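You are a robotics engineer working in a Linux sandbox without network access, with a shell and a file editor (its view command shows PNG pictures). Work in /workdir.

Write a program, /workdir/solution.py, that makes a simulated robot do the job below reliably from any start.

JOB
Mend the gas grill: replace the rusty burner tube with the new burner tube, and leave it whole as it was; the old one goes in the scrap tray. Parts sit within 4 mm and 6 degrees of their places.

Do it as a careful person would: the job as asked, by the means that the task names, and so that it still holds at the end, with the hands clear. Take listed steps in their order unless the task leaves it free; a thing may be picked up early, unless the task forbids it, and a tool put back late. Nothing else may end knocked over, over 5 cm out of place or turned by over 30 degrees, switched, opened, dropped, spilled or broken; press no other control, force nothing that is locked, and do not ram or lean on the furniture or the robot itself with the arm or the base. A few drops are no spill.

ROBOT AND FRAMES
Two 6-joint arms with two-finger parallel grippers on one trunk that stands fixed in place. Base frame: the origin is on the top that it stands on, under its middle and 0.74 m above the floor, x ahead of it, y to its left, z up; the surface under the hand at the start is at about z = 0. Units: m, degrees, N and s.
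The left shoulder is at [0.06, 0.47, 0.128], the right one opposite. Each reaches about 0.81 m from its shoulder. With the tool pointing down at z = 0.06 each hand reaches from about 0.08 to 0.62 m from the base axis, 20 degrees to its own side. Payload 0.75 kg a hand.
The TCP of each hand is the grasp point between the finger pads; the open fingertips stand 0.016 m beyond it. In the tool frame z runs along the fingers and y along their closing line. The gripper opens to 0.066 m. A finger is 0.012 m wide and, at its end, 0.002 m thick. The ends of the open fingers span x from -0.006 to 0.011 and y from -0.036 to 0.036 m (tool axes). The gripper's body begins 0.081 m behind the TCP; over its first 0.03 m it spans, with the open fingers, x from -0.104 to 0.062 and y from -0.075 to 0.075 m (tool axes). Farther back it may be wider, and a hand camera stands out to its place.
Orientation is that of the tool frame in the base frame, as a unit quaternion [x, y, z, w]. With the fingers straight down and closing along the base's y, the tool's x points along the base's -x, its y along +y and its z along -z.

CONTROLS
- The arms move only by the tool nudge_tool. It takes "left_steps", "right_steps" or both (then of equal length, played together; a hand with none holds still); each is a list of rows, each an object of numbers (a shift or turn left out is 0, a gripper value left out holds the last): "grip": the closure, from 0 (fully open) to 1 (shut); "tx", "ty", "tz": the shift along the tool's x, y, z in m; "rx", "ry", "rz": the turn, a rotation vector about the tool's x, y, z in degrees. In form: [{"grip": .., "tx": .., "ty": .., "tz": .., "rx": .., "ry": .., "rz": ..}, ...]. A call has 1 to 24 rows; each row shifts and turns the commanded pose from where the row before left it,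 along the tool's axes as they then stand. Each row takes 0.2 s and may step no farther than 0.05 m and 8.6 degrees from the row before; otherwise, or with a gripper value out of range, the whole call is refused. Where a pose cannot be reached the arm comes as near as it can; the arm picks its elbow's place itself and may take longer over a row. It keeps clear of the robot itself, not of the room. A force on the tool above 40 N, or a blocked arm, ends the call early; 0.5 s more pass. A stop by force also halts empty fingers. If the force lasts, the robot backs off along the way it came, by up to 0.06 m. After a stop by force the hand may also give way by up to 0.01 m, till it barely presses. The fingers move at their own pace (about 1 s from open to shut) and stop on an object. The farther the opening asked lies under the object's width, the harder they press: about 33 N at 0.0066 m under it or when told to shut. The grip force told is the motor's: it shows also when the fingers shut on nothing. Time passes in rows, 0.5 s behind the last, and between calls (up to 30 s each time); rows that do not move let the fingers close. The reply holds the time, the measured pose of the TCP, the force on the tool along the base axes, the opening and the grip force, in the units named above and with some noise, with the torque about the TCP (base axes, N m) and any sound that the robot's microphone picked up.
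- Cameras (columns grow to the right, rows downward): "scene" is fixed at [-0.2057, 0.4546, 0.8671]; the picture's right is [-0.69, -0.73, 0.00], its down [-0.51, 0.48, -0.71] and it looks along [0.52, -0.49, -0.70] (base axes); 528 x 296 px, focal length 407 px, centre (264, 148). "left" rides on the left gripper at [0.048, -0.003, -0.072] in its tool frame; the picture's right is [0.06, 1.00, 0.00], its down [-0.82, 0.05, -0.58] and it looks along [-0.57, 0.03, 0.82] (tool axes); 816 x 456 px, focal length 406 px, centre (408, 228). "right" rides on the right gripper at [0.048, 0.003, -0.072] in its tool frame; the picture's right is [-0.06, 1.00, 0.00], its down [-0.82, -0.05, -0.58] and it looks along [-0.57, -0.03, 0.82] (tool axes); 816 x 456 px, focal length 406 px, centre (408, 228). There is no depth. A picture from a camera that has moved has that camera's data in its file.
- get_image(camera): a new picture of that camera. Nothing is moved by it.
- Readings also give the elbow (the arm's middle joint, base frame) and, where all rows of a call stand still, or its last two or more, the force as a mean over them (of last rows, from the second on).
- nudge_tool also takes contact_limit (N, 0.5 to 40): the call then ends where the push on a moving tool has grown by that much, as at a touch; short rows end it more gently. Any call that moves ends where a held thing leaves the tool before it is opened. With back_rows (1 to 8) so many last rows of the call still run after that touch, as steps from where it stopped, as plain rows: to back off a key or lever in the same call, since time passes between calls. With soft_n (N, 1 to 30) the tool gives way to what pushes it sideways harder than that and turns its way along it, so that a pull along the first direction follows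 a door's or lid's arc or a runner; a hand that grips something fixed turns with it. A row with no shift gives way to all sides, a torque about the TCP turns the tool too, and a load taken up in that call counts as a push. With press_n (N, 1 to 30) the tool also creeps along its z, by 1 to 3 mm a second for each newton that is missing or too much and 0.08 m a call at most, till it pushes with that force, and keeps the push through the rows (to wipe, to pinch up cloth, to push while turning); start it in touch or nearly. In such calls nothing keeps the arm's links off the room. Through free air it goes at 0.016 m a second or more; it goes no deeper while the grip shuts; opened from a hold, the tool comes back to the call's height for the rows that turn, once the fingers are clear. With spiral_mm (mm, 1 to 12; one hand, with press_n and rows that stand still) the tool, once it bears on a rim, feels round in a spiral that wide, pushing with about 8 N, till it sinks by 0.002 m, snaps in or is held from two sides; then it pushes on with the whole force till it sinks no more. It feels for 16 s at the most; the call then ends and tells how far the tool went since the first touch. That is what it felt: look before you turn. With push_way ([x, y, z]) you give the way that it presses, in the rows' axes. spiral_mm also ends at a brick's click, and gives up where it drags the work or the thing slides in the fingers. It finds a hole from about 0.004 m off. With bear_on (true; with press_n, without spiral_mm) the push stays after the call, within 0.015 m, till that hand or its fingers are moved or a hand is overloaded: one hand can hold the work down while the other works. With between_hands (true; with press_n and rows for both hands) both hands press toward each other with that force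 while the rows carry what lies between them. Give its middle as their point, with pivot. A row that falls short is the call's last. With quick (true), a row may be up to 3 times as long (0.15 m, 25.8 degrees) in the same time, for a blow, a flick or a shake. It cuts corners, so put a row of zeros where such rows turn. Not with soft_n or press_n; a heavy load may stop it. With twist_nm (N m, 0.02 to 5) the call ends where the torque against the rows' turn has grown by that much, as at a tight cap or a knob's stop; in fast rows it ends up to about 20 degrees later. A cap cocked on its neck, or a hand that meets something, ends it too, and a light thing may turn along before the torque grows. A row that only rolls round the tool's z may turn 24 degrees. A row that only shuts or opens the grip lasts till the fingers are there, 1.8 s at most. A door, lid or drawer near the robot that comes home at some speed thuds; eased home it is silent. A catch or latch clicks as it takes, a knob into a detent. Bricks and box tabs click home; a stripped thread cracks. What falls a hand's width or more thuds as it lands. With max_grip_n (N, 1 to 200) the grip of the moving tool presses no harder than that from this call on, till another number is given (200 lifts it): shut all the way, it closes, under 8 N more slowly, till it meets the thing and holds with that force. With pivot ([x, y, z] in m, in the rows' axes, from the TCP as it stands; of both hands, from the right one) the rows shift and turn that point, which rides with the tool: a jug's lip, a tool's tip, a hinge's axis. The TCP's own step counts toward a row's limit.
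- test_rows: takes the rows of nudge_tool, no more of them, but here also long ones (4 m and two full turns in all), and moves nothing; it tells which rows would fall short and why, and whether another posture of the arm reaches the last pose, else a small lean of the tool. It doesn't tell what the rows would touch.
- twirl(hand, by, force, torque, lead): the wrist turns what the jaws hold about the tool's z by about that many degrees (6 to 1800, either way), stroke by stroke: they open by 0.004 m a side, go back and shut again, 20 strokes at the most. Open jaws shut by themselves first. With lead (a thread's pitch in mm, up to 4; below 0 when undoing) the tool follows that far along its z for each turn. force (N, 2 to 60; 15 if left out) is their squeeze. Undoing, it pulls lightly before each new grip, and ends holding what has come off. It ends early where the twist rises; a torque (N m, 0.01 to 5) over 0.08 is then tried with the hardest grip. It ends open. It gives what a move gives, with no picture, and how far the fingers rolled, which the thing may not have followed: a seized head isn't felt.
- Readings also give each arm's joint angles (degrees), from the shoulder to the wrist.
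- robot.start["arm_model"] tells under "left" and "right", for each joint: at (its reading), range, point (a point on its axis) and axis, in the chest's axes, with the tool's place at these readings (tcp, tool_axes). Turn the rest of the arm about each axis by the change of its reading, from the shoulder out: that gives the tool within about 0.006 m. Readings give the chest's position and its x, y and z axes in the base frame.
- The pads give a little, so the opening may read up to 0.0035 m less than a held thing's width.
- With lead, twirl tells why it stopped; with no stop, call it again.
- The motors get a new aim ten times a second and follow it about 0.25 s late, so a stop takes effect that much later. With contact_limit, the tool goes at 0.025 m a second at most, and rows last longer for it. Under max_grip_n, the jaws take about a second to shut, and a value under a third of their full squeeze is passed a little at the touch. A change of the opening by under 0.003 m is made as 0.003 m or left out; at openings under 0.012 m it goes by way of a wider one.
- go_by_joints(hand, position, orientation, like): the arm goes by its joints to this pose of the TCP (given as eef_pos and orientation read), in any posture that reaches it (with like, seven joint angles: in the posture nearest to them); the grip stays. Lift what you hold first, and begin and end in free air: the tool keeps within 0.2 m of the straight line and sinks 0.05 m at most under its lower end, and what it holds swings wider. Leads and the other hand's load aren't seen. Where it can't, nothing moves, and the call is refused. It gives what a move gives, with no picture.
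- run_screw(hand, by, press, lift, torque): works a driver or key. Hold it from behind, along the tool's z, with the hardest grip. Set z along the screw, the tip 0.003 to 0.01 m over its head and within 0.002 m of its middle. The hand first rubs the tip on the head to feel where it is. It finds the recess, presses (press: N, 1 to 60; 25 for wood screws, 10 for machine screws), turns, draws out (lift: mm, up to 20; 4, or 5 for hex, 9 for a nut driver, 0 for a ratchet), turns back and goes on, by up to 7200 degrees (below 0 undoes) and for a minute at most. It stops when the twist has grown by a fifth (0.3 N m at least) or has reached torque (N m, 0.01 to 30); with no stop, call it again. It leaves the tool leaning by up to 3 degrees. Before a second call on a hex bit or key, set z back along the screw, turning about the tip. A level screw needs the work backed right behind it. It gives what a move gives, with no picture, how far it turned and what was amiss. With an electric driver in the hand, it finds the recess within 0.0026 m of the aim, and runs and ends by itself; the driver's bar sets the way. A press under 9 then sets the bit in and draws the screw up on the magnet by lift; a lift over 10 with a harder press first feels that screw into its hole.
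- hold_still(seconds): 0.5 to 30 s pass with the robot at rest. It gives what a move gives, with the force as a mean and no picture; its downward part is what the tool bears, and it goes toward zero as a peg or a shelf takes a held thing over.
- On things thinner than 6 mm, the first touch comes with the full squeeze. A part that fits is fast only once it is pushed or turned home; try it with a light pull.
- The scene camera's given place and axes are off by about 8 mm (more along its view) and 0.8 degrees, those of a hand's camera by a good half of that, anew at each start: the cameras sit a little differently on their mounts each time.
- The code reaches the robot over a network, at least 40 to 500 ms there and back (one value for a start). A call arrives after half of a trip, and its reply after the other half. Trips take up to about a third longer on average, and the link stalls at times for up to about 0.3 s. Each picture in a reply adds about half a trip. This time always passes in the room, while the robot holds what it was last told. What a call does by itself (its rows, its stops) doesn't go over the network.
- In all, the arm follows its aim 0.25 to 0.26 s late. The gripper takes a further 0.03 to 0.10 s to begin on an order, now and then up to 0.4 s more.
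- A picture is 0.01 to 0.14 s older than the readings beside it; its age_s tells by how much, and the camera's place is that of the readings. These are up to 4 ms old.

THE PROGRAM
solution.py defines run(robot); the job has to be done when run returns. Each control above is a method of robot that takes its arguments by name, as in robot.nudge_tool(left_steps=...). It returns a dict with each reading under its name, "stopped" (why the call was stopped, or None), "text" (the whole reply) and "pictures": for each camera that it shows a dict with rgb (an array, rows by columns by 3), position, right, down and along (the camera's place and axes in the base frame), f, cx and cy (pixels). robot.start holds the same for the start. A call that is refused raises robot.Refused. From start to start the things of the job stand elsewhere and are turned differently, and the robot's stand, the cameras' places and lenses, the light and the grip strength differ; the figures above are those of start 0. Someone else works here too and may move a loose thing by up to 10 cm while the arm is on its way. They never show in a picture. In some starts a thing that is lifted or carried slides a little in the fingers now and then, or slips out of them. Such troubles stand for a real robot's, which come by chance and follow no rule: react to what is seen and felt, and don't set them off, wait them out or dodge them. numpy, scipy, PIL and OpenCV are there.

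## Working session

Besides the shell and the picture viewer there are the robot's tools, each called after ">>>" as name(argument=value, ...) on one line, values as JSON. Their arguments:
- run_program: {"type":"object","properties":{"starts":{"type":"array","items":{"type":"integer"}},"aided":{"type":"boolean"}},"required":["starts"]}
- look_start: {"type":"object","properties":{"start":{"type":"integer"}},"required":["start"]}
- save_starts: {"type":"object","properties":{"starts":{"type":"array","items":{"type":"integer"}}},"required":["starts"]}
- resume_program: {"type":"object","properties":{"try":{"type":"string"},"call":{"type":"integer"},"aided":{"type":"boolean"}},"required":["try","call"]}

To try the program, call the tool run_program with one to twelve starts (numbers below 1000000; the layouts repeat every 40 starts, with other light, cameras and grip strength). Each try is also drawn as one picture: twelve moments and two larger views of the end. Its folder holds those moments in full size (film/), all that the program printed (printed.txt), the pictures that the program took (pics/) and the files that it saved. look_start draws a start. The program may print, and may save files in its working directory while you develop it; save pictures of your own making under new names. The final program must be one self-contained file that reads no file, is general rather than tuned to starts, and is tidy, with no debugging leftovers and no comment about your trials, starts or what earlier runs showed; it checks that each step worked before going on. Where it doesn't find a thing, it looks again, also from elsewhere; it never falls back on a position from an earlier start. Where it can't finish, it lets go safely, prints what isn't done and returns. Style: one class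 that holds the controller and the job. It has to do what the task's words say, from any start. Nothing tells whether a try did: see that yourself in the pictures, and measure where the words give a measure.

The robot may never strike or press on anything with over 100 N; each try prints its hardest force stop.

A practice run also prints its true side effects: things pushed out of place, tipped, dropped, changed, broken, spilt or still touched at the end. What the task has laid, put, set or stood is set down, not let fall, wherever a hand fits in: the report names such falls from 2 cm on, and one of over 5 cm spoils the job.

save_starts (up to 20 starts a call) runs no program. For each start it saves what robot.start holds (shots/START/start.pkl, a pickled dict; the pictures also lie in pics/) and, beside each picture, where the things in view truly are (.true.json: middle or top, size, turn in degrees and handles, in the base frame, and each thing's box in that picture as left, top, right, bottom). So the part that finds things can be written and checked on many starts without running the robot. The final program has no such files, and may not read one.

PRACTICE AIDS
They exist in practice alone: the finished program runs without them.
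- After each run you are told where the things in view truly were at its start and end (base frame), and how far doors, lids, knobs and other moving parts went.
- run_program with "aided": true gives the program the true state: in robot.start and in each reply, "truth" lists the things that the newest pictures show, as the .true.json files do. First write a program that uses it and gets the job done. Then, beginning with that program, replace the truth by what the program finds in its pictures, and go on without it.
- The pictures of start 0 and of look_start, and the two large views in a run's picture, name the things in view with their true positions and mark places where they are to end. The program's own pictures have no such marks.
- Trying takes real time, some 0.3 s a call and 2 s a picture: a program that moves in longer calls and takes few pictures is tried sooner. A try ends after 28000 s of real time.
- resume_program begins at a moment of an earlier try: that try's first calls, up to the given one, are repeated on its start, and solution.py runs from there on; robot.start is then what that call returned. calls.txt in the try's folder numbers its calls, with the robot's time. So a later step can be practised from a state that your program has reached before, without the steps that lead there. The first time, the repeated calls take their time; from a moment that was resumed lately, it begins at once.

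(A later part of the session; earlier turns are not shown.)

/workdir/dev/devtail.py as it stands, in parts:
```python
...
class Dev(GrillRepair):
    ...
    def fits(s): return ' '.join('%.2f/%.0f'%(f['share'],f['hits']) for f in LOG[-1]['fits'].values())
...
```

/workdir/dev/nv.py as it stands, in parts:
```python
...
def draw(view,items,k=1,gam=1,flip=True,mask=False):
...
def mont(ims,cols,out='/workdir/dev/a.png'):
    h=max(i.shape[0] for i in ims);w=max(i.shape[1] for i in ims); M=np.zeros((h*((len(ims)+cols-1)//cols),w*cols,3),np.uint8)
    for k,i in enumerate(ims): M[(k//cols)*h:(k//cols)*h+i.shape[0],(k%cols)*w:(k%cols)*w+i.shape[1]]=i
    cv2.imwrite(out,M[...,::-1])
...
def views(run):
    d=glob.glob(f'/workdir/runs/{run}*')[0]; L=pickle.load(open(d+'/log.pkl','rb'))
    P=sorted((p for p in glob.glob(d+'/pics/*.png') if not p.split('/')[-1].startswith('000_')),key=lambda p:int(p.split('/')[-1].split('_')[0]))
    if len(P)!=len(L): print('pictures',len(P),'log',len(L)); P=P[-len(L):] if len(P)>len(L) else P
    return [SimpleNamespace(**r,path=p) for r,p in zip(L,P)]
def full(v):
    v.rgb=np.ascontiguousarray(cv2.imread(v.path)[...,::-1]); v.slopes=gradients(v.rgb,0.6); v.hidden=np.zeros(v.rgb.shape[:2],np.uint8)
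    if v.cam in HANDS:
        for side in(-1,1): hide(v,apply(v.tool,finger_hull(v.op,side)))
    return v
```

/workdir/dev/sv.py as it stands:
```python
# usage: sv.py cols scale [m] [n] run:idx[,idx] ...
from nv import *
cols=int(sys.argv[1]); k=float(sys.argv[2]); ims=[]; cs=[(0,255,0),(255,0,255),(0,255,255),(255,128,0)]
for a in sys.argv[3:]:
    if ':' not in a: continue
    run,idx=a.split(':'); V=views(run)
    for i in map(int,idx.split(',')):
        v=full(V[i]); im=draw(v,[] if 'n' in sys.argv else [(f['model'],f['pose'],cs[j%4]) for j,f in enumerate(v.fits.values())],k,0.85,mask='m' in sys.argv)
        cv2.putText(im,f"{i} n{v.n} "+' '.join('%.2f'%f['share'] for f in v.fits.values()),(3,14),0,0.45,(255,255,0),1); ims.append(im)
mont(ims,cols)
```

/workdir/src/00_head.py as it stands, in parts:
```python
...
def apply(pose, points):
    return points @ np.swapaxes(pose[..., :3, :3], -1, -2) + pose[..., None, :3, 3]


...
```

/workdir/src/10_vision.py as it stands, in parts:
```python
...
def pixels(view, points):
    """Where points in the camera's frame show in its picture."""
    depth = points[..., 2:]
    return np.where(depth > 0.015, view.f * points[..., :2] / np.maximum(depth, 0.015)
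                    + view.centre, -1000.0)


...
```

```bash
cd /workdir; for s in 1 7 10 21 32; do echo == $s; grep -v '^\.\.\.' runs/018_start$s/printed.txt | awk '/PLAN grate seat/{f=1} f' | cut -c1-230 | tail -32; done
```

```text
== 1
[345 v81] PLAN grate seat -> seat left 2.5 (-0 p0 r0 y0) (0.254 0.109 0.109 yaw -81 tilt 1.1)
[349 v82] recognise grate True 0.91/138 (0.453 0.531 -0.001 yaw 15 tilt 0.6) [ 0.2  0.  -0.1  0.1 -0.1  0. ] TRUE err [-7.6  5.5 -0.6] yaw 0 tilt 0
[354 v83]   settle 2 [ 0.8 -0.1 -0. ] 0.31
[355 v83]   settle 1 [-0.1 -0.3  0.4] 0.07
[357 v84]  in hand 0.82/70 op 0.0486 slide [-0.4  0.1  0.6  0.   0.1  0.1] at (0.454 0.529 -0.001 yaw 15 tilt 0.6) F [0.4 0.3 5.5] TRUE err [-6.9  4.1 -1.1] yaw 0 tilt 0
[361 v84]   settle 1 [-0.4 -0.4  1. ] 0.18
[362 v85]  in hand 0.86/73 op 0.0486 slide [ 0.1  0.  -0.2  0.  -0.2  0.1] at (0.455 0.528 0.147 yaw 16 tilt 0.4) F [ 2.2  0.1 -5. ] TRUE err [-6.4  3.4 -0.2] yaw 1 tilt 0
[366 v86]  in hand 0.83/71 op 0.0486 slide [-0.7 -0.1  0.2 -0.  -0.1 -0.1] at [-4.1  1.9 31.4  1.2  1.9  0.2] F [-1.3  2.6 -5.1] TRUE err [-2.8  4.3  1.1] yaw 0 tilt 2
[366 v86]  grill_stays True 0.83/71 0.41/8 [ 0.2  0.1  0.2 -0.1 -0.   0.1]
[370 v86]   settle 4 [-0.1 -0.3 -0.4] 0.08
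[372 v87]  in hand 0.84/71 op 0.0486 slide [-0.5 -0.   0.2 -0.1 -0.2 -0.1] at [-2.4 -0.5 30.5 -0.2 -0.3 -0.2] F [ 0.8 -1.1 -1.5] TRUE err [-3.7  5.6  1.2] yaw 1 tilt 1
[376 v87]   settle 4 [-0.2 -0.5 -0. ] 0.39
[377 v87]   touch miss [-0.3 -0.6  3.1] F [-0.8  1.5  7.5]
[378 v88]  in hand 0.79/66 op 0.0486 slide [-0.4 -0.  -0.1  0.1  0.2  0.1] at [-1.5 -0.6 -0.  -0.1  0.2 -0.1] F [-0.8  1.5  7.5] TRUE err [-3.5  5.   1.7] yaw 1 tilt 0
[378 v88] fit_in True
[380 v88]   touch miss [ 0.1 -0.   0.1] F [-0.2  0.4  0.1]
[384 v89] recognise grate True 0.85/108 (0.254 0.110 0.109 yaw -81 tilt 0.8) [ 0.2  0.8 -0.1 -0.   0.1  0. ] TRUE err [-2.7  4.9  1.7] yaw 1 tilt 0
[384 v89] lies_at grate seat True
DONE



calls 387 views 90 t 722.8 real 776 cpu 46
== 7
[385 v81]   settle 1 [ 0.1 -0.   0.5] 0.28
[386 v82]  in hand 0.87/78 op 0.0464 slide [-0.1  0.  -0.1 -0.  -0.2 -0. ] at (0.419 0.572 0.147 yaw 90 tilt 0.5) F [-0.1  0.5 -5.6] TRUE err [-7.1 -2.3  0.7] yaw 0 tilt 0
[390 v83]  in hand 0.83/75 op 0.0464 slide [-0.1  0.   0.1  0.  -0.1 -0. ] at [-1.1  2.5 31.4  1.3  1.1  0.1] F [-2.5  2.7 -5.3] TRUE err [-4.5  2.3  1.4] yaw -0 tilt 2
[390 v83]  grill_stays True 0.83/75 0.67/13 [-0.7  0.4 -0.7  0.   0.1  0. ]
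[392 v83]   settle 2 [ 0.9  0.  -2.1] 0.41
[394 v84]  in hand 0.84/74 op 0.0464 slide [-0.2 -0.   0.1 -0.1 -0.1 -0. ] at [ 0.1  0.7 27.4 -0.   0.1  0.2] F [ 1.8 -0.5 -3.3] TRUE err [-4.8  2.5  1.3] yaw -0 tilt 1
[398 v84]   settle 4 [-0.5  0.1 -1.3] 0.24
[399 v84]   touch miss [ 1.  -0.3  6.7] F [-1.4  2.1  9. ]
[400 v85]  in hand 0.76/64 op 0.0460 slide [-1.1 -0.   0.4 -0.  -1.6  0.2] at [ 0.8  0.6  3.8  0.1 -2.   0.2] F [-1.4  2.1  9. ] TRUE err [-5.5  4.1 -0.2] yaw 1 tilt 3
[402 v85]   touch miss [ 0.1 -0.1  6.9] F [ 1.6 -2.3  0.5]
[403 v86]  in hand 0.62/50 op 0.0456 slide [ 0.3  0.   1.8  0.7 -1.7  0.1] at [ 1.3  0.4  4.4  0.9 -2.1  0.2] F [ 1.6 -2.3  0.5] TRUE err [-5.4  3.6  0.3] yaw 1 tilt 3
[406 v87]  in hand 0.76/63 op 0.0456 slide [-1.5 -0.1 -0.3 -0.9 -0.3 -0. ] at [ 0.   0.9 34.9  0.2 -2.6  0.4] F [ 0.7 -0.5 -5.3] TRUE err [-7.   4.   0.8] yaw -0 tilt 3
[409 v87]   settle 3 [ 0.6 -0.2  0.4] 0.39
[410 v87]   touch miss [ 1.  -0.3  8.1] F [-1.2  0.9 11.6]
[411 v88]  in hand 0.63/49 op 0.0452 slide [ 0.   0.3  2.5  1.2 -0.3  0.1] at [ 2.2  3.2  7.6  1.6 -1.  -0.5] F [-1.2  0.9 11.6] TRUE err [-5.8  3.8 -0.5] yaw 1 tilt 2
[413 v88]   touch miss [0.  0.4 4.6] F [ 3.7 -3.4 -0.1]
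[414 v89]  in hand 0.62/48 op 0.0448 slide [ 0.7  0.4  3.   0.3 -2.  -0. ] at [ 1.3  1.   3.7  0.3 -2.3  0.2] F [ 3.7 -3.4 -0.1] TRUE err [-5.   3.1 -0.3] yaw 1 tilt 3
[417 v90]  in hand 0.86/66 op 0.0448 slide [ 1.1 -0.3  1.3 -0.3 -1.4 -0.1] at [ 3.   0.5 34.2 -0.2 -3.4  0.3] F [ 0.9 -1.4 -5.4] TRUE err [-5.1  2.7  1.1] yaw -0 tilt 3
[420 v90]   settle 3 [0.  0.  0.5] 0.13
[421 v90]   touch miss [ 0.6 -0.6  6.3] F [-1.4  0.8  7.2]
[422 v91]  in hand 0.85/64 op 0.0444 slide [ 1.  -0.1  1.7 -0.4 -3.  -0.1] at [ 3.4 -1.8  4.4 -0.2 -3.6 -0.2] F [-1.4  0.8  7.2] TRUE err [-3.5  1.8  0.4] yaw 0 tilt 3
[424 v91]   touch miss [-0.4 -1.1  2.6] F [ 4.3 -3.7 -1.5]
[425 v92]  in hand 0.90/67 op 0.0440 slide [-0.4 -0.   1.6  0.  -0.2  0. ] at [ 1.1 -0.9  0.2 -0.  -0.4 -0.1] F [ 4.3 -3.7 -1.5] TRUE err [-4.2  1.7  1.1] yaw 1 tilt 0
[425 v92] fit_in True
[427 v92]   touch miss [1.6 1.5 2.9] F [-1.8  1.1 -5.6]
[431 v93] recognise grate True 0.92/116 (0.460 0.196 0.108 yaw -43 tilt 0.2) [ 0.5  1.9  0.  -0.   0.2 -0.1] TRUE err [-3.5  1.7  1.1] yaw 0 tilt 0
[431 v93] lies_at grate seat True
DONE



calls 434 views 94 t 988.8 real 936 cpu 59
== 10
[360 v83] PLAN grate table -> table left 2.8 (-0 p0 r0 y0) (0.420 0.575 0.000 yaw 15 tilt 0.0)
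[363 v84]  in hand 0.50/25 0.49/11 op 0.0437 slide [ 0.  0.  0.  0.  0. -0.] at (0.419 0.571 0.137 yaw 15 tilt 2.6) F [ 1.3  0.2 -2.8] TRUE err [-8.3  4.7 -6. ] yaw 1 tilt 14
[366 v85]  in hand 0.53/25 0.56/15 op 0.0430 slide [ 0.  0.  0.  0.  0. -0.] at (0.419 0.575 0.013 yaw 15 tilt 0.6) F [-0.4 -0.3  0.6] TRUE err [-8.6  6.1 -6.7] yaw 2 tilt 13
[368 v85]   touch miss [ 2.  -1.3  4.1] F [-0.8 -1.1  9.6]
[369 v85]   touch miss [0.  0.1 0.1] F [-0.5 -0.4  0.8]
[373 v86] recognise grate True 0.86/142 (0.425 0.577 0.001 yaw 14 tilt 0.2) [ 3.7  2.6 -0.6  0.   0.3 -0.7] TRUE err [-4.1  5.2  0.5] yaw 0 tilt 0
[373 v86] lies_at grate seat False
[373 v86] PLAN grate seat -> seat left 2.5 (-0 p16 r0 y0) (0.348 0.121 0.107 yaw -129 tilt 0.7)
[376 v87] recognise grate True 0.88/115 (0.425 0.577 0.001 yaw 14 tilt 1.5) [-0.1  0.   0.8  0.1  1.3  0.1] TRUE err [-3.9  5.2  1.3] yaw 0 tilt 0
[381 v88]   settle 2 [ 0.4 -0.1  0.1] 0.37
[384 v88]   settle 3 [ 0.3 -0.2 -0.1] 0.43
[386 v89]  in hand 0.84/69 op 0.0485 slide [-0.2 -0.2 -0.4  0.1 -0.9 -0. ] at (0.424 0.577 -0.000 yaw 14 tilt 0.2) F [-0.1 -0.3  4.2] TRUE err [-4.5  3.9 -0.1] yaw 0 tilt 0
[389 v89]   settle 1 [-0.4  0.4  0.6] 0.23
[390 v90]  in hand 0.84/69 op 0.0485 slide [-0.3  0.  -0.  -0.1 -0.5 -0.1] at (0.424 0.577 0.147 yaw 14 tilt 0.6) F [ 0.6 -0.9 -4.9] TRUE err [-4.5  4.4 -0.1] yaw 0 tilt 0
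[394 v91]  in hand 0.83/69 op 0.0485 slide [-0.3  0.  -0.1  0.  -0.  -0. ] at [-2.8  0.2 30.9 -0.8  1.7  0.2] F [-2.1  2.5 -4.9] TRUE err [3.5 4.6 0.5] yaw 0 tilt 2
[394 v91]  grill_stays True 0.83/69 0.49/10 [ 0.1  1.  -1.   0.   0.1  0.1]
[397 v91]   settle 3 [ 0.2 -0.7 -0.3] 0.30
[399 v92]  in hand 0.82/67 op 0.0485 slide [-0.4 -0.1  0.   0.1 -0.1  0. ] at [ 2.3 -0.7 31.   0.4 -0.2 -0.3] F [-0.5  0.1 -3.2] TRUE err [ 4.6  4.6 -0.3] yaw 1 tilt 0
[402 v92]   settle 3 [ 0.6 -0.2  1.2] 0.16
[403 v92]   touch miss [ 0.6 -1.2  5.4] F [-0.7  1.7  6.3]
[404 v93]  in hand 0.85/63 0.67/26 op 0.0464 slide [ 0.7 -0.1  4.1 -0.7 -4.4  0.1] at [ 3.6  0.4  7.1  0.  -4.7  0.1] F [-0.7  1.7  6.3] TRUE err [ 4.   4.1 -0.2] yaw 0 tilt 5
[406 v93]   touch miss [1.8 1.5 0.6] F [ 0.2  0.4 -1.1]
[407 v94]  in hand 0.78/55 op 0.0454 slide [ 0.5 -0.1  3.8 -0.4 -0.5 -0.4] at [ 0.4 -0.4  1.   0.1 -0.3 -0.2] F [ 0.2  0.4 -1.1] TRUE err [ 3.9  3.6 -0.3] yaw 1 tilt 0
[407 v94] fit_in True
[409 v94]   touch miss [-0.1 -0.  -0.1] F [-1.3  2.5 -2.9]
[413 v95] recognise grate True 0.87/103 (0.348 0.120 0.107 yaw -129 tilt 0.8) [-0.   0.2 -0.4 -0.2  0.2  0.1] TRUE err [4.  3.5 0.2] yaw 1 tilt 0
[413 v95] lies_at grate seat True
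DONE



calls 416 views 96 t 845.6 real 897 cpu 54
== 21
[312 v70] PLAN grate seat -> seat left 2.7 (-0 p16 r0 y0) (0.406 0.090 0.108 yaw -36 tilt 0.2)
[316 v71] recognise grate True 0.93/122 (0.466 0.571 0.001 yaw -90 tilt 0.6) [-0.3 -0.2  0.1  0.1  0.2  0.1] TRUE err [-8.1  4.   1.4] yaw 1 tilt 0
[321 v72]   settle 2 [0.2 0.5 0.5] 0.41
[322 v72]   settle 1 [-0.   0.7 -0.7] 0.45
[324 v73]  in hand 0.89/80 op 0.0481 slide [-1.8 -0.4 -0.3  0.1  0.4 -0.2] at (0.464 0.571 0.001 yaw -90 tilt 0.1) F [-2.8 -0.9  3.5] TRUE err [-7.6  4.2  1.2] yaw 1 tilt 0
[327 v73]   settle 1 [-0.5  0.2  0.4] 0.23
[328 v74]  in hand 0.88/78 op 0.0481 slide [-0.7  0.   0.   0.   0.1  0. ] at (0.463 0.571 0.147 yaw -90 tilt 0.3) F [ 1.4  0.4 -6.1] TRUE err [-7.9  4.5  1. ] yaw 1 tilt 0
[332 v75]  in hand 0.82/72 op 0.0481 slide [-0.4 -0.1  0.  -0.   0.   0. ] at [-2.1  2.4 27.5  2.1  1.3  0.2] F [-1.3  2.3 -3.1] TRUE err [-2.4  4.9  0.6] yaw 1 tilt 2
[332 v75]  grill_stays True 0.82/72 0.66/13 [-0.  -0.4 -0.8 -0.2  0.1  0.1]
[336 v75]   settle 4 [-0.8  0.2 -0.8] 0.11
[338 v76]  in hand 0.78/68 op 0.0481 slide [ 0.1 -0.   0.   0.  -0.   0.1] at [ 0.2 -0.5 31.4 -0.2 -0.1  0.1] F [ 0.1 -0.5 -2.1] TRUE err [-2.3  4.7  0.5] yaw 1 tilt 0
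[340 v76]   settle 2 [ 0.5 -0.   1.3] 0.18
[341 v76]   touch miss [0.9 0.8 2.6] F [0.2 0.8 5.9]
[342 v77]  in hand 0.83/71 op 0.0481 slide [-0.6  0.1  0.1 -0.2 -0.1 -0.1] at [-0.   0.4 -0.  -0.1 -0.2  0. ] F [0.2 0.8 5.9] TRUE err [-2.8  5.4  1.1] yaw 1 tilt 0
[342 v77] fit_in True
[344 v77]   touch miss [ 0.  -0.   0.1] F [ 0.7 -1.1  0.4]
[348 v78] recognise grate True 0.89/114 (0.407 0.090 0.108 yaw -36 tilt 0.3) [1.3 0.1 0.2 0.2 0.1 0.1] TRUE err [-1.6  4.8  1.3] yaw 1 tilt 0
[348 v78] lies_at grate seat True
DONE



calls 351 views 79 t 689.8 real 698 cpu 53
== 32
   ! 388 nudge_tool stopped in row 6 (left hand): the force on the tool passed its limit at 44 N (the readings are from after the stop); the commanded pose is now the measured one ['stopped in row 6 (left hand): the force on the t
[388 v90]   touch miss [ 1.8 -0.1 18.5] F [-0.6 -0.4  1.5]
[389 v90] PLAN grate table -> table left 9.2 (-0 p8 r0 y0) (0.195 -0.010 0.000 yaw -135 tilt 0.0)
   ! 391 nudge_tool stopped in row 8 (left hand): the arm was blocked (hand on something outside); the commanded pose is now the measured one ['stopped in row 8 (left hand): the arm was blocked (hand on something outside); the com
[392 v91]  in hand 0.83/55 op 0.0421 slide [-0.2 -0.1 -0.  -0.2 -0.3 -0. ] at [-242.9    7.5   31.8   -4.9    3.8  -66.3] F [ 2.8 -0.8 -2.5] TRUE err [ 5.4  2.8 -0.8] yaw -0 tilt 5
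   ! 394 nudge_tool stopped in row 5 (left hand): the arm was blocked (hand on something outside); the commanded pose is now the measured one ['stopped in row 5 (left hand): the arm was blocked (hand on something outside); the com
[395 v92]  in hand 0.86/46 0.83/23 op 0.0426 slide [ 3.5 -0.6 -0.2 -1.7 -6.4  2.9] at [-238.9    2.7   30.6   -0.1   11.1  -80.7] F [ 1.2  0.1 -2.2] TRUE err [ 5.   2.5 -1. ] yaw -0 tilt 9
   ! 397 nudge_tool stopped in row 23 (left hand): the arm was blocked (hand on something outside); the commanded pose is now the measured one ['stopped in row 23 (left hand): the arm was blocked (hand on something outside); the c
[397 v92]   touch miss [246.  379.8 128.4] F [ 3.4 -1.1 -1.8]
[398 v92] PLAN grate table -> table left 12.9 (-0 p8 r0 y0) (0.315 0.575 0.000 yaw 0 tilt 0.0)
[400 v93]  in hand 0.52/27 0.51/19 op 0.0430 slide [-0. -0.  0.  0. -0.  0.] at (0.316 0.574 0.144 yaw -0 tilt 1.1) F [-2.2 -0.9 -4.2] TRUE err [ 3.7  4.  -4. ] yaw -1 tilt 6
[403 v94]  in hand 0.52/22 0.45/17 op 0.0430 slide [-0. -0.  0.  0. -0.  0.] at (0.315 0.574 0.014 yaw -0 tilt 0.3) F [ 0.6 -0.2 -1.4] TRUE err [ 2.8  2.7 -3.8] yaw -1 tilt 5
   ! 405 nudge_tool stopped in row 6 (left hand): the force on the tool passed its limit at 44 N (the readings are from after the stop); the commanded pose is now the measured one ['stopped in row 6 (left hand): the force on the t
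[405 v94]   touch miss [ 0.3 -1.1 17. ] F [1.1 0.5 5.5]
[406 v94] PLAN grate table -> table left 14.5 (-0 p8 r0 y0) (0.555 0.485 0.000 yaw 45 tilt 0.0)
Traceback (most recent call last):
  File "solution.py", line 1415, in run
    try: x.mend(); print('DONE')
         ~~~~~~^^
  File "solution.py", line 1337, in mend
    self.bring(self.grate, SEAT)
    ~~~~~~~~~~^^^^^^^^^^^^^^^^^^
  File "solution.py", line 1317, in bring
    self.put(part, way)
    ~~~~~~~~^^^^^^^^^^^
  File "solution.py", line 1291, in put
    raise RuntimeError(f"the {part.name} cannot be set down")
RuntimeError: the grate cannot be set down



calls 406 views 95 t 773.0 real 849 cpu 58
```

View /workdir/dev/a.png

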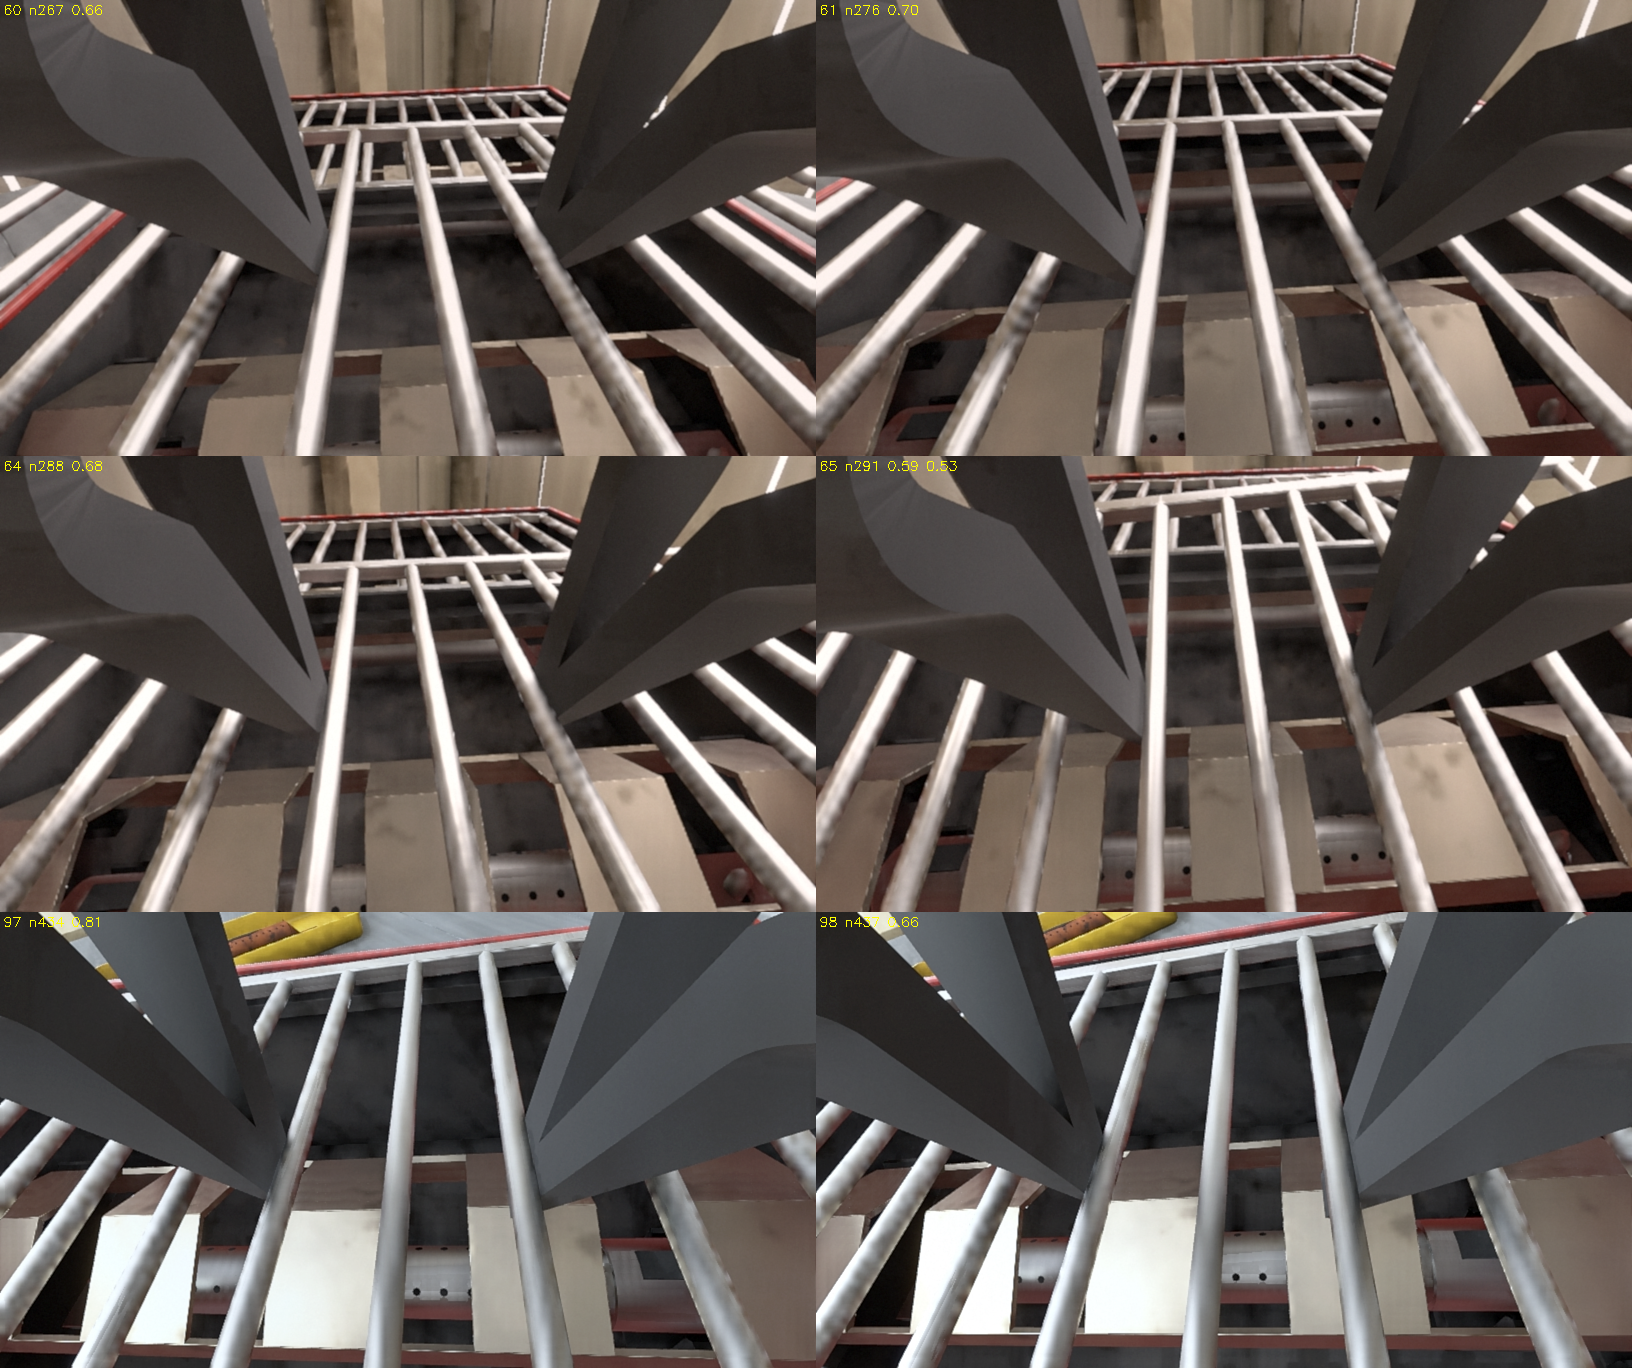

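```bash
cd /workdir; grep -v '^\.\.\.' runs/018_start7/printed.txt | cut -c1-200 | head -70
```

```text
[37 v10] calibrated [0.8 1.3 0.7 0.6 0.9 0.7 1.2 1.7] (0.396 0.252 0.000 yaw -43 tilt 0.0)
[57 v16] recognise scrap tray True 0.94/68 (0.340 -0.288 0.001 yaw 90 tilt 1.0)  TRUE err [-10.2  -3.1   1.5] yaw 0 tilt 0
[57 v16] recognise new tube False 0.94/68 0.54/154   
[57 v16] recognise new tube False 0.29/77   
[57 v16] recognise new tube False 0.31/64   
[57 v16] recognise new tube False 0.35/90   
[57 v16] recognise new tube False 0.45/94   
[57 v16] recognise new tube False 0.29/80   
[61 v17] recognise new tube True 0.77/179 (0.293 -0.116 0.002 yaw 113 tilt 1.3)  TRUE err [-8.8 -1.1  1.6] yaw 0 tilt 0
[61 v17] lies_at grate table False
[61 v17] PLAN grate table -> table left 3.6 (-0 p8 r0 y0) (0.420 0.575 0.000 yaw 90 tilt 0.0)
[66 v18] recognise grate True 0.94/123 (0.458 0.196 0.108 yaw -43 tilt 0.1) [-0.6  1.5  0.7 -0.1 -0.   0.1] TRUE err [-3.8  1.2  0.7] yaw 0 tilt 0
[74 v19]   settle 5 [ 0.1  0.  -0. ] 0.27
[78 v19]   settle 4 [0.1 0.3 0.7] 0.15
[80 v20]  in hand 0.88/86 op 0.0484 slide [-1.3 -0.1 -0.4 -0.1  0.2  0.1] at [-0.1  1.6  0.9 -0.1  0.1  0.2] F [-2.1  1.3 -0.3] TRUE err [-3.3  1.   0.9] yaw 1 tilt 0
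[83 v20]   settle 1 [ 0.1 -0.3 -1.5] 0.24
[84 v21]  in hand 0.85/81 op 0.0484 slide [-0.5 -0.  -0.1 -0.  -0.2 -0.1] at [ 0.1  0.2 38.4  0.   0.1 -0.1] F [ 3.4 -3.1 -3.6] TRUE err [-4.   2.1  1.4] yaw -0 tilt 0
[88 v22]  in hand 0.88/83 op 0.0484 slide [-0.1  0.  -0.1 -0.   0.   0.1] at (0.418 0.572 0.142 yaw 90 tilt 1.8) F [-2.7  0.6 -5. ] TRUE err [-6.8 -1.5  0.6] yaw 0 tilt 2
[91 v23]  in hand 0.84/79 op 0.0484 slide [-0.1 -0.   0.1  0.1 -0.  -0. ] at (0.419 0.572 0.015 yaw 90 tilt 0.1) F [-0.4  0.3 -1.9] TRUE err [-6.9 -1.7  1.3] yaw -0 tilt 0
[93 v23]   touch miss [2.2 0.6 4.1] F [-0.5 -1.9  5.1]
[94 v23]   touch miss [0.1 0.1 0.1] F [-1.3 -0.5 -0.3]
[98 v24] recognise grate True 0.88/138 (0.422 0.574 0.001 yaw 90 tilt 1.2) [-1.7  0.1 -0.  -0.3  1.1 -0.2] TRUE err [-6.  -1.9  1.1] yaw -0 tilt 0
[98 v24] lies_at grate table True
[98 v24] lies_at heat shield table False
[98 v24] PLAN heat shield table -> table left 1.9 (-90 p0 r0 y0) (0.195 0.050 0.000 yaw 45 tilt 0.0)
[103 v25] recognise heat shield True 0.95/135 (0.458 0.195 0.076 yaw -43 tilt 0.1) [ 0.5  0.7  1.   0.1 -0.   0. ] TRUE err [-3.5 -0.1  1. ] yaw 0 tilt 0
[108 v26]   settle 2 [-0.8 -0.6 -0.1] 0.42
[111 v26]   settle 3 [ 0.3  0.7 -0.4] 0.15
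[113 v27]  in hand 0.94/125 op 0.0556 slide [-0.6  0.8  0.2 -0.2  0.3  0. ] at [ 2.3  0.9  1.  -0.   0.3  0.1] F [ 2.5 -0.7 -0.2] TRUE err [-3.  -0.2  1. ] yaw 1 tilt 0
[116 v27]   settle 1 [ 0.8 -0.  -0.2] 0.30
[117 v28]  in hand 0.94/125 op 0.0556 slide [ 0.   0.   0.1 -0.  -0.2 -0. ] at [ 2.2 -0.  70.   0.1 -0.2  0.2] F [ 3.8 -2.7 -2.2] TRUE err [-3.1  0.1  1. ] yaw -0 tilt 0
[120 v29]  in hand 0.94/125 op 0.0556 slide [-0.  -0.1 -0.  -0.   0.1 -0. ] at (0.195 0.050 0.146 yaw 45 tilt 0.6) F [-0.7  3.3 -1.5] TRUE err [-2.4  0.7 -1.2] yaw -0 tilt 1
[123 v30]  in hand 0.94/123 op 0.0556 slide [-0.  -0.  -0.  -0.   0.1  0. ] at (0.199 0.051 0.016 yaw 45 tilt 0.3) F [-0.1 -0.2 -0.9] TRUE err [-1.9  1.5 -0.8] yaw 0 tilt 0
[125 v30]   touch miss [-0.2 -1.9  2.2] F [-0.2  2.3  9.8]
[126 v30]   touch miss [ 0.3 -1.   0.4] F [ 0.6 -2.2 -0.8]
[130 v31] recognise heat shield True 0.97/122 (0.195 0.046 -0.000 yaw 45 tilt 0.3) [-1.3 -0.9  0.6  0.6  0.  -0.3] TRUE err [-2.3  1.4 -0.2] yaw -0 tilt 0
[130 v31] lies_at heat shield table True
[130 v31] PLAN rusty tube tray -> table left 8.9 (+90 p15 r7 y-8) (0.165 -0.100 0.000 yaw 105 tilt 0.0)
[130 v31] lies_at rusty tube table False
[130 v31] PLAN rusty tube table -> table left 3.3 (+90 p15 r-7 y-0) (0.090 0.185 0.000 yaw 150 tilt 0.0)
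[134 v32] recognise rusty tube True 0.93/163 (0.460 0.199 0.047 yaw -43 tilt 0.4) [-1.3  0.6  0.5 -0.3  0.3  0.1] TRUE err [-5.1  1.   1.5] yaw 0 tilt 0
[140 v33]   settle 3 [ 0.6  0.1 -3.1] 0.25
[146 v33]   settle 6 [ 1.6 -1.7  3.9] 0.81
[147 v33]   touch miss [0. 0. 0.] F [ 8.5 -6.3  7.6]
[150 v33] lies_at rusty tube table False
[150 v33] PLAN rusty tube table -> table left 3.7 (+90 p15 r7 y-0) (0.075 0.200 0.000 yaw 90 tilt 0.0)
[152 v34] recognise rusty tube True 0.90/147 (0.460 0.198 0.047 yaw -43 tilt 0.4) [ 0.5 -0.7  1.1 -0.3 -0.2 -0. ] TRUE err [-4.9  0.2  1.9] yaw 0 tilt 0
[157 v35]   settle 2 [ 0.6  0.2 -1.6] 0.41
[163 v35]   settle 6 [ 1.3 -1.3  3.2] 0.89
[165 v36]  in hand 0.87/158 op 0.0212 slide [ 1.7  1.2 -0.4  0.1  0.9  0.1] at [-0.   1.  -0.  -0.   0.8  0.3] F [ 4.8 -3.3 10.7] TRUE err [-4.9  1.3  0.9] yaw 1 tilt 0
[168 v36]   settle 1 [-0.4 -1.3 -0.6] 0.31
[169 v37]  in hand 0.89/162 0.69/63 op 0.0208 slide [ 1.1 -1.4 -0.2 -5.  -4.8  1.8] at [ 0.1 -7.8 99.7 -5.  -4.7  1.6] F [ 0.7 -1.4 -2.8] TRUE err [-5.   1.1  1.6] yaw 1 tilt 6
[174 v38]  in hand 0.90/163 op 0.0208 slide [-0.   0.3 -0.3  0.3 -0.4  0.2] at (0.079 0.199 0.144 yaw 90 tilt 1.1) F [-1.6  0.6 -2.7] TRUE err [-3.5 -1.7 -0.9] yaw 0 tilt 1
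[177 v39]  in hand 0.89/162 op 0.0208 slide [ 0.  -0.   0.   0.  -0.   0.1] at (0.076 0.197 0.015 yaw 90 tilt 0.2) F [ 0.9 -0.1 -0.9] TRUE err [-2.3 -0.8 -0.3] yaw -0 tilt 0
[179 v39]   touch miss [0.8 0.1 2.5] F [ 1.6  3.1 10.7]
[180 v39]   touch miss [-0.1  0.5  0.1] F [ 0.2 -1.9 -1.6]
[184 v40] recognise rusty tube True 0.93/121 (0.075 0.199 -0.000 yaw 90 tilt 0.7) [-1.3  0.6  0.2 -0.2 -0.7 -0. ] TRUE err [-2.8 -0.4 -0.3] yaw 0 tilt 0
[184 v40] lies_at rusty tube table True
[184 v40] lies_at new tube seat False
[184 v40] PLAN new tube seat -> table right 5.6 (-90 p7 r0 y-0) (0.330 -0.085 0.000 yaw 165 tilt 0.0)
[191 v41] recognise new tube True 0.81/124 (0.295 -0.117 0.002 yaw 113 tilt 1.1) [-1.9 -1.3 -0.1  0.2  0.5 -0.2] TRUE err [-6.9 -2.2  1.5] yaw 0 tilt 0
[196 v42]   settle 2 [0.3 0.5 1.1] 0.18
[198 v42]   settle 2 [-0.4 -0.9  0.3] 0.21
[200 v43]  in hand 0.94/182 op 0.0208 slide [-0.8 -0.   0.  -0.   0.7 -0.1] at (0.297 -0.117 0.002 yaw 113 tilt 0.6) F [-2.3 -1.4  0.8] TRUE err [-5.3 -2.5  1.7] yaw 0 tilt 0
[203 v43]   settle 1 [ 0.  -0.7 -0.8] 0.17
[204 v44]  in hand 0.95/183 op 0.0208 slide [-0.2 -0.1 -0.1 -0.1  0.5 -0.1] at (0.301 -0.116 0.145 yaw 113 tilt 0.9) F [ 3.2  3.4 -1.1] TRUE err [-5.  -2.6  0.8] yaw 0 tilt 1
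[207 v45]  in hand 0.95/183 op 0.0208 slide [ 0.   0.1  0.   0.1 -0.  -0. ] at (0.331 -0.081 0.153 yaw 165 tilt 0.7) F [-1.7 -3.6 -2.2] TRUE err [-5.4 -1.2  2. ] yaw -0 tilt 1
[210 v46]  in hand 0.92/177 op 0.0208 slide [ 0.2  0.1  0.   0.1 -0.6 -0. ] at (0.331 -0.084 0.015 yaw 165 tilt 0.3) F [ 0.   0.7 -0.7] TRUE err [-5.1 -0.8  2.1] yaw 0 tilt 0
[212 v46]   touch miss [1.9 2.9 5.4] F [-0.2 -1.7 13.3]
[213 v46]   touch miss [-0.  0.  0.] F [-1.6 -3.1  1.7]
```

```bash
cd /workdir/dev; python sv.py 2 1.2 n 018_start7:18,25,31,32,24,40
```

```text
(no output)
```

View /workdir/dev/a.png

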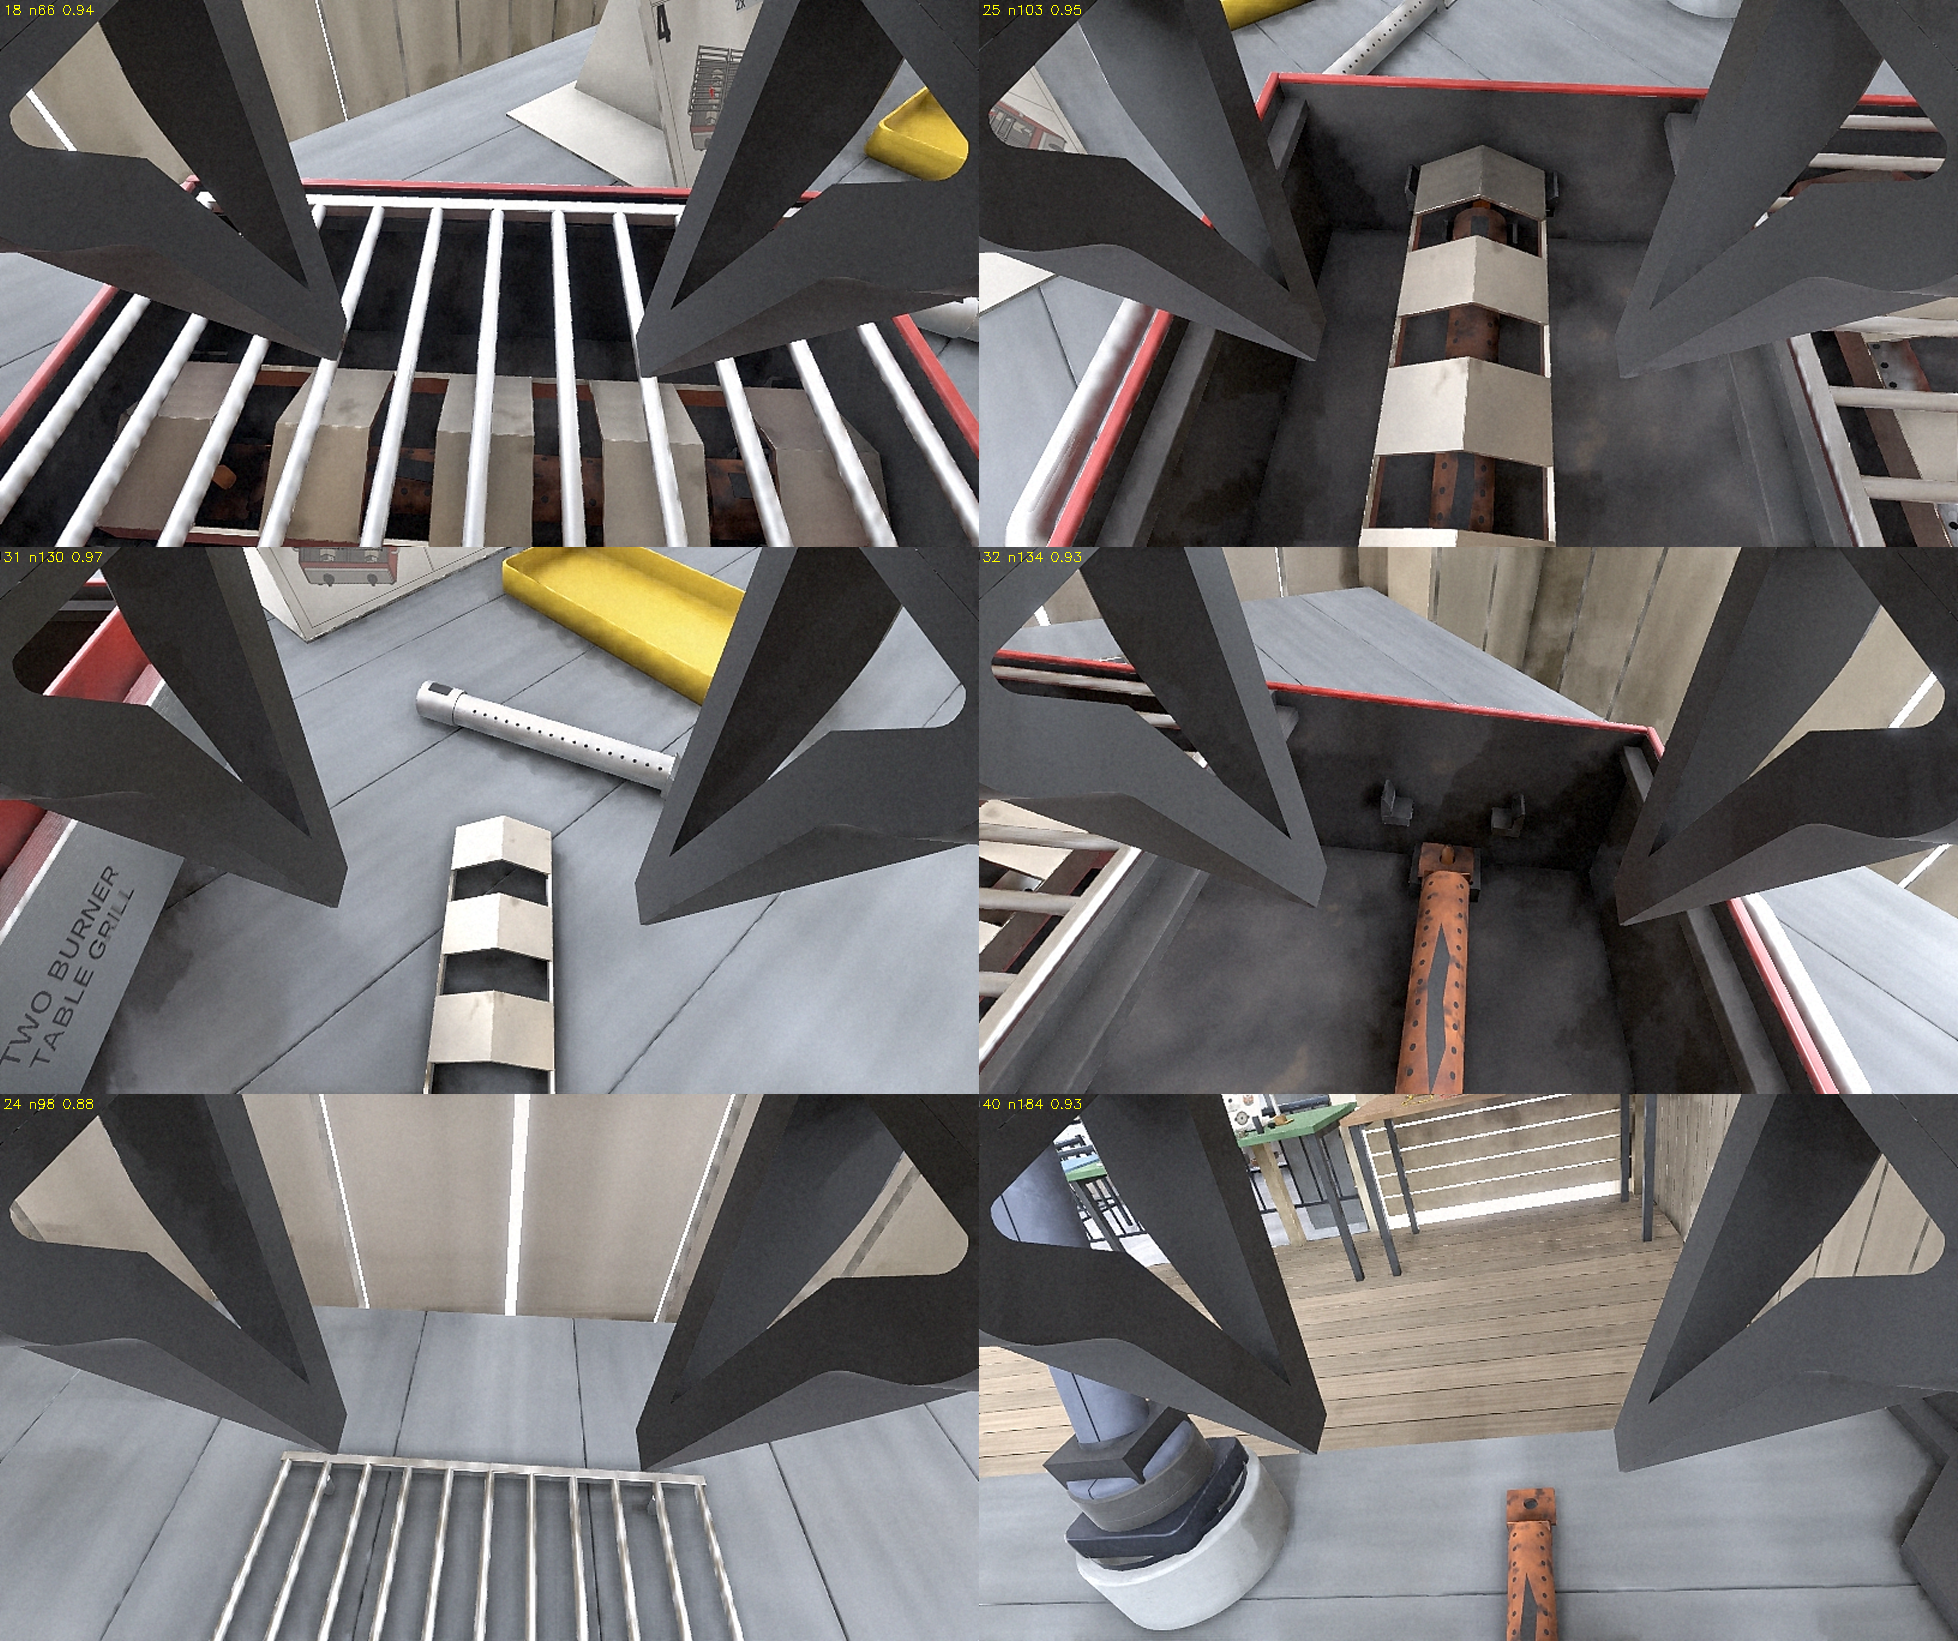

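```bash
cd /workdir; grep -v '^\.\.\.' runs/018_start0/printed.txt | cut -c1-200 | head -22; cd dev; python - <<'E'
from nv import *
V=views('018_start0')
for i in (18,19,20,59,60,61):
    print(i,[ {k:t[k] for k in t if k in('name','centre','yaw','tilt')} for t in V[i].truth if 'grate' in t['name'] or 'grill' in t['name']])
E
```

```text
[37 v10] calibrated [0.8 0.6 1.1 1.  0.9 0.5 0.6 1.5] (0.332 0.100 0.000 yaw -136 tilt 0.0)
[57 v16] recognise scrap tray True 0.87/63 (0.259 -0.342 -0.000 yaw 82 tilt 0.2)  TRUE err [-7.9  1.7 -0.5] yaw 0 tilt 0
[57 v16] recognise new tube False 0.87/63 0.46/122   
[57 v16] recognise new tube True 0.72/150 (0.328 -0.185 -0.000 yaw 87 tilt 0.8)  TRUE err [-10.6  -0.   -0. ] yaw -0 tilt 0
[57 v16] lies_at grate table False
[57 v16] PLAN grate table -> table right 2.7 (+180 p24 r0 y0) (0.090 -0.145 0.000 yaw -45 tilt 0.0)
[62 v17] recognise grate True 0.77/101 (0.272 0.040 0.107 yaw -136 tilt 0.5) [ 0.8  0.5 -0.3  0.2  0.5 -0.2] TRUE err [-10.3   0.2  -0.3] yaw 0 tilt 0
[67 v18]   settle 2 [ 0.3  0.7 -1.6] 0.41
[68 v18]   settle 1 [-0.1  0.4 -0.6] 0.26
[70 v19]  in hand 0.73/69 op 0.0481 slide [ 1.  -0.2  0.1  0.2 -0.1  0. ] at [ 1.8 -0.2 -0.4  0.2  0.7 -0.2] F [-1.5 -1.9  3.7] TRUE err [-11.5  -2.   -0.4] yaw 0 tilt 0
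[74 v19]   settle 2 [-1.2  1.5 -1. ] 0.48
[75 v20]  in hand 0.70/66 op 0.0481 slide [ 0.3  0.  -0.1 -0.   0.2  0. ] at [-0.1 -1.5 39.1 -0.3  0.2  0.2] F [ 1.8  2.7 -5.2] TRUE err [-11.9  -2.1  -0.3] yaw -1 tilt 1
[78 v21]  in hand 0.83/75 op 0.0481 slide [ 1.6 -0.1 -0.1 -0.  -0.2  0. ] at (0.093 -0.148 0.148 yaw -45 tilt 1.1) F [-0.5 -1.8 -4.2] TRUE err [-7.5 -0.9 -0.1] yaw -0 tilt 1
[81 v22]  in hand 0.77/69 op 0.0481 slide [-0.1 -0.   0.   0.1 -0.1  0. ] at (0.087 -0.145 0.017 yaw -45 tilt 0.3) F [ 0.4 -0.2 -2.3] TRUE err [-8.1 -1.1 -0.5] yaw -1 tilt 0
[83 v22]   touch miss [0.8 0.6 2.3] F [ 0.9 -2.5  7.1]
[84 v22]   touch miss [ 0.  -0.1 -0. ] F [-0.4  0.8 -2.1]
[88 v23] recognise grate True 0.89/95 (0.089 -0.141 -0.001 yaw -45 tilt 0.8) [-3.1  1.  -0.4  0.1  0.5  0. ] TRUE err [-10.7   1.5  -1. ] yaw 0 tilt 0
[88 v23] lies_at grate table True
[88 v23] lies_at heat shield table False
[88 v23] PLAN heat shield table -> table left 2.7 (+90 p0 r0 y-0) (0.330 0.395 0.000 yaw -60 tilt 0.0)
[94 v24] recognise heat shield True 0.92/127 (0.272 0.041 0.076 yaw -136 tilt 0.4) [-0.1 -0.2  0.7 -0.3  0.2  0.1] TRUE err [-10.    1.3   0.7] yaw 0 tilt 0
[99 v25]   settle 2 [ 0.  -0.5 -0. ] 0.24
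18 [{'name': 'gas grill', 'centre': [0.329, 0.112, 0.064], 'yaw': -136.0, 'tilt': 0}, {'name': 'grill grate', 'centre': [0.402, 0.158, 0.116], 'yaw': -136.0, 'tilt': 0}, {'name': 'grill grate', 'centre': [0.282, 0.04, 0.116], 'yaw': -136.0, 'tilt': 0}]
19 [{'name': 'gas grill', 'centre': [0.329, 0.112, 0.064], 'yaw': -136.0, 'tilt': 0}, {'name': 'grill grate', 'centre': [0.402, 0.158, 0.116], 'yaw': -136.0, 'tilt': 0}, {'name': 'grill grate', 'centre': [0.282, 0.042, 0.116], 'yaw': -136.0, 'tilt': 0}]
20 [{'name': 'gas grill', 'centre': [0.329, 0.112, 0.064], 'yaw': -136.0, 'tilt': 0}, {'name': 'grill grate', 'centre': [0.402, 0.158, 0.116], 'yaw': -136.0, 'tilt': 0}, {'name': 'grill grate', 'centre': [0.281, 0.043, 0.155], 'yaw': -135.0, 'tilt': 1}]
59 [{'name': 'gas grill', 'centre': [0.329, 0.112, 0.064], 'yaw': -136.0, 'tilt': 0}, {'name': 'grill grate', 'centre': [0.402, 0.158, 0.116], 'yaw': -136.0, 'tilt': 0}, {'name': 'grill grate', 'centre': [0.28, 0.042, 0.151], 'yaw': -136.0, 'tilt': 0}]
60 [{'name': 'gas grill', 'centre': [0.329, 0.112, 0.064], 'yaw': -136.0, 'tilt': 0}, {'name': 'grill grate', 'centre': [0.402, 0.158, 0.116], 'yaw': -136.0, 'tilt': 0}, {'name': 'grill grate', 'centre': [0.284, 0.043, 0.145], 'yaw': -135.0, 'tilt': 0}]
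61 [{'name': 'gas grill', 'centre': [0.329, 0.112, 0.064], 'yaw': -136.0, 'tilt': 0}, {'name': 'grill grate', 'centre': [0.402, 0.158, 0.116], 'yaw': -136.0, 'tilt': 0}, {'name': 'grill grate', 'centre': [0.285, 0.042, 0.12], 'yaw': -136.0, 'tilt': 3}]
```

```bash
cd /workdir/dev; cat > z1.py <<'E'
from nv import *
ims=[]
for run,i in (('018_start0',19),('018_start0',21),('018_start0',60),('018_start7',20),('018_start7',84),('018_start10',92),('018_start13',96),('018_start21',76)):
    v=full(views(run)[i]); f=v.fits[308]; T=f['pose']
    s=1 if (inv(v.tool)@T)[0,0]<0 else -1
    c=pixels(v,apply(inv(v.pose)@T,np.array([[s*0.077,0,0.015]])))[0]
    k=5; im=draw(v,[(f['model'],T,(0,255,0))],k,0.85,flip=False)
    x,y=(c*k).astype(int); im=im[max(y-150,0):y+150,max(x-450,0):x+450][::-1,::-1].copy()
    cv2.putText(im,f'{run} {i}',(3,14),0,0.5,(255,255,0),1); ims.append(im)
mont(ims,2)
E
python z1.py
```

```text
(no output)
```

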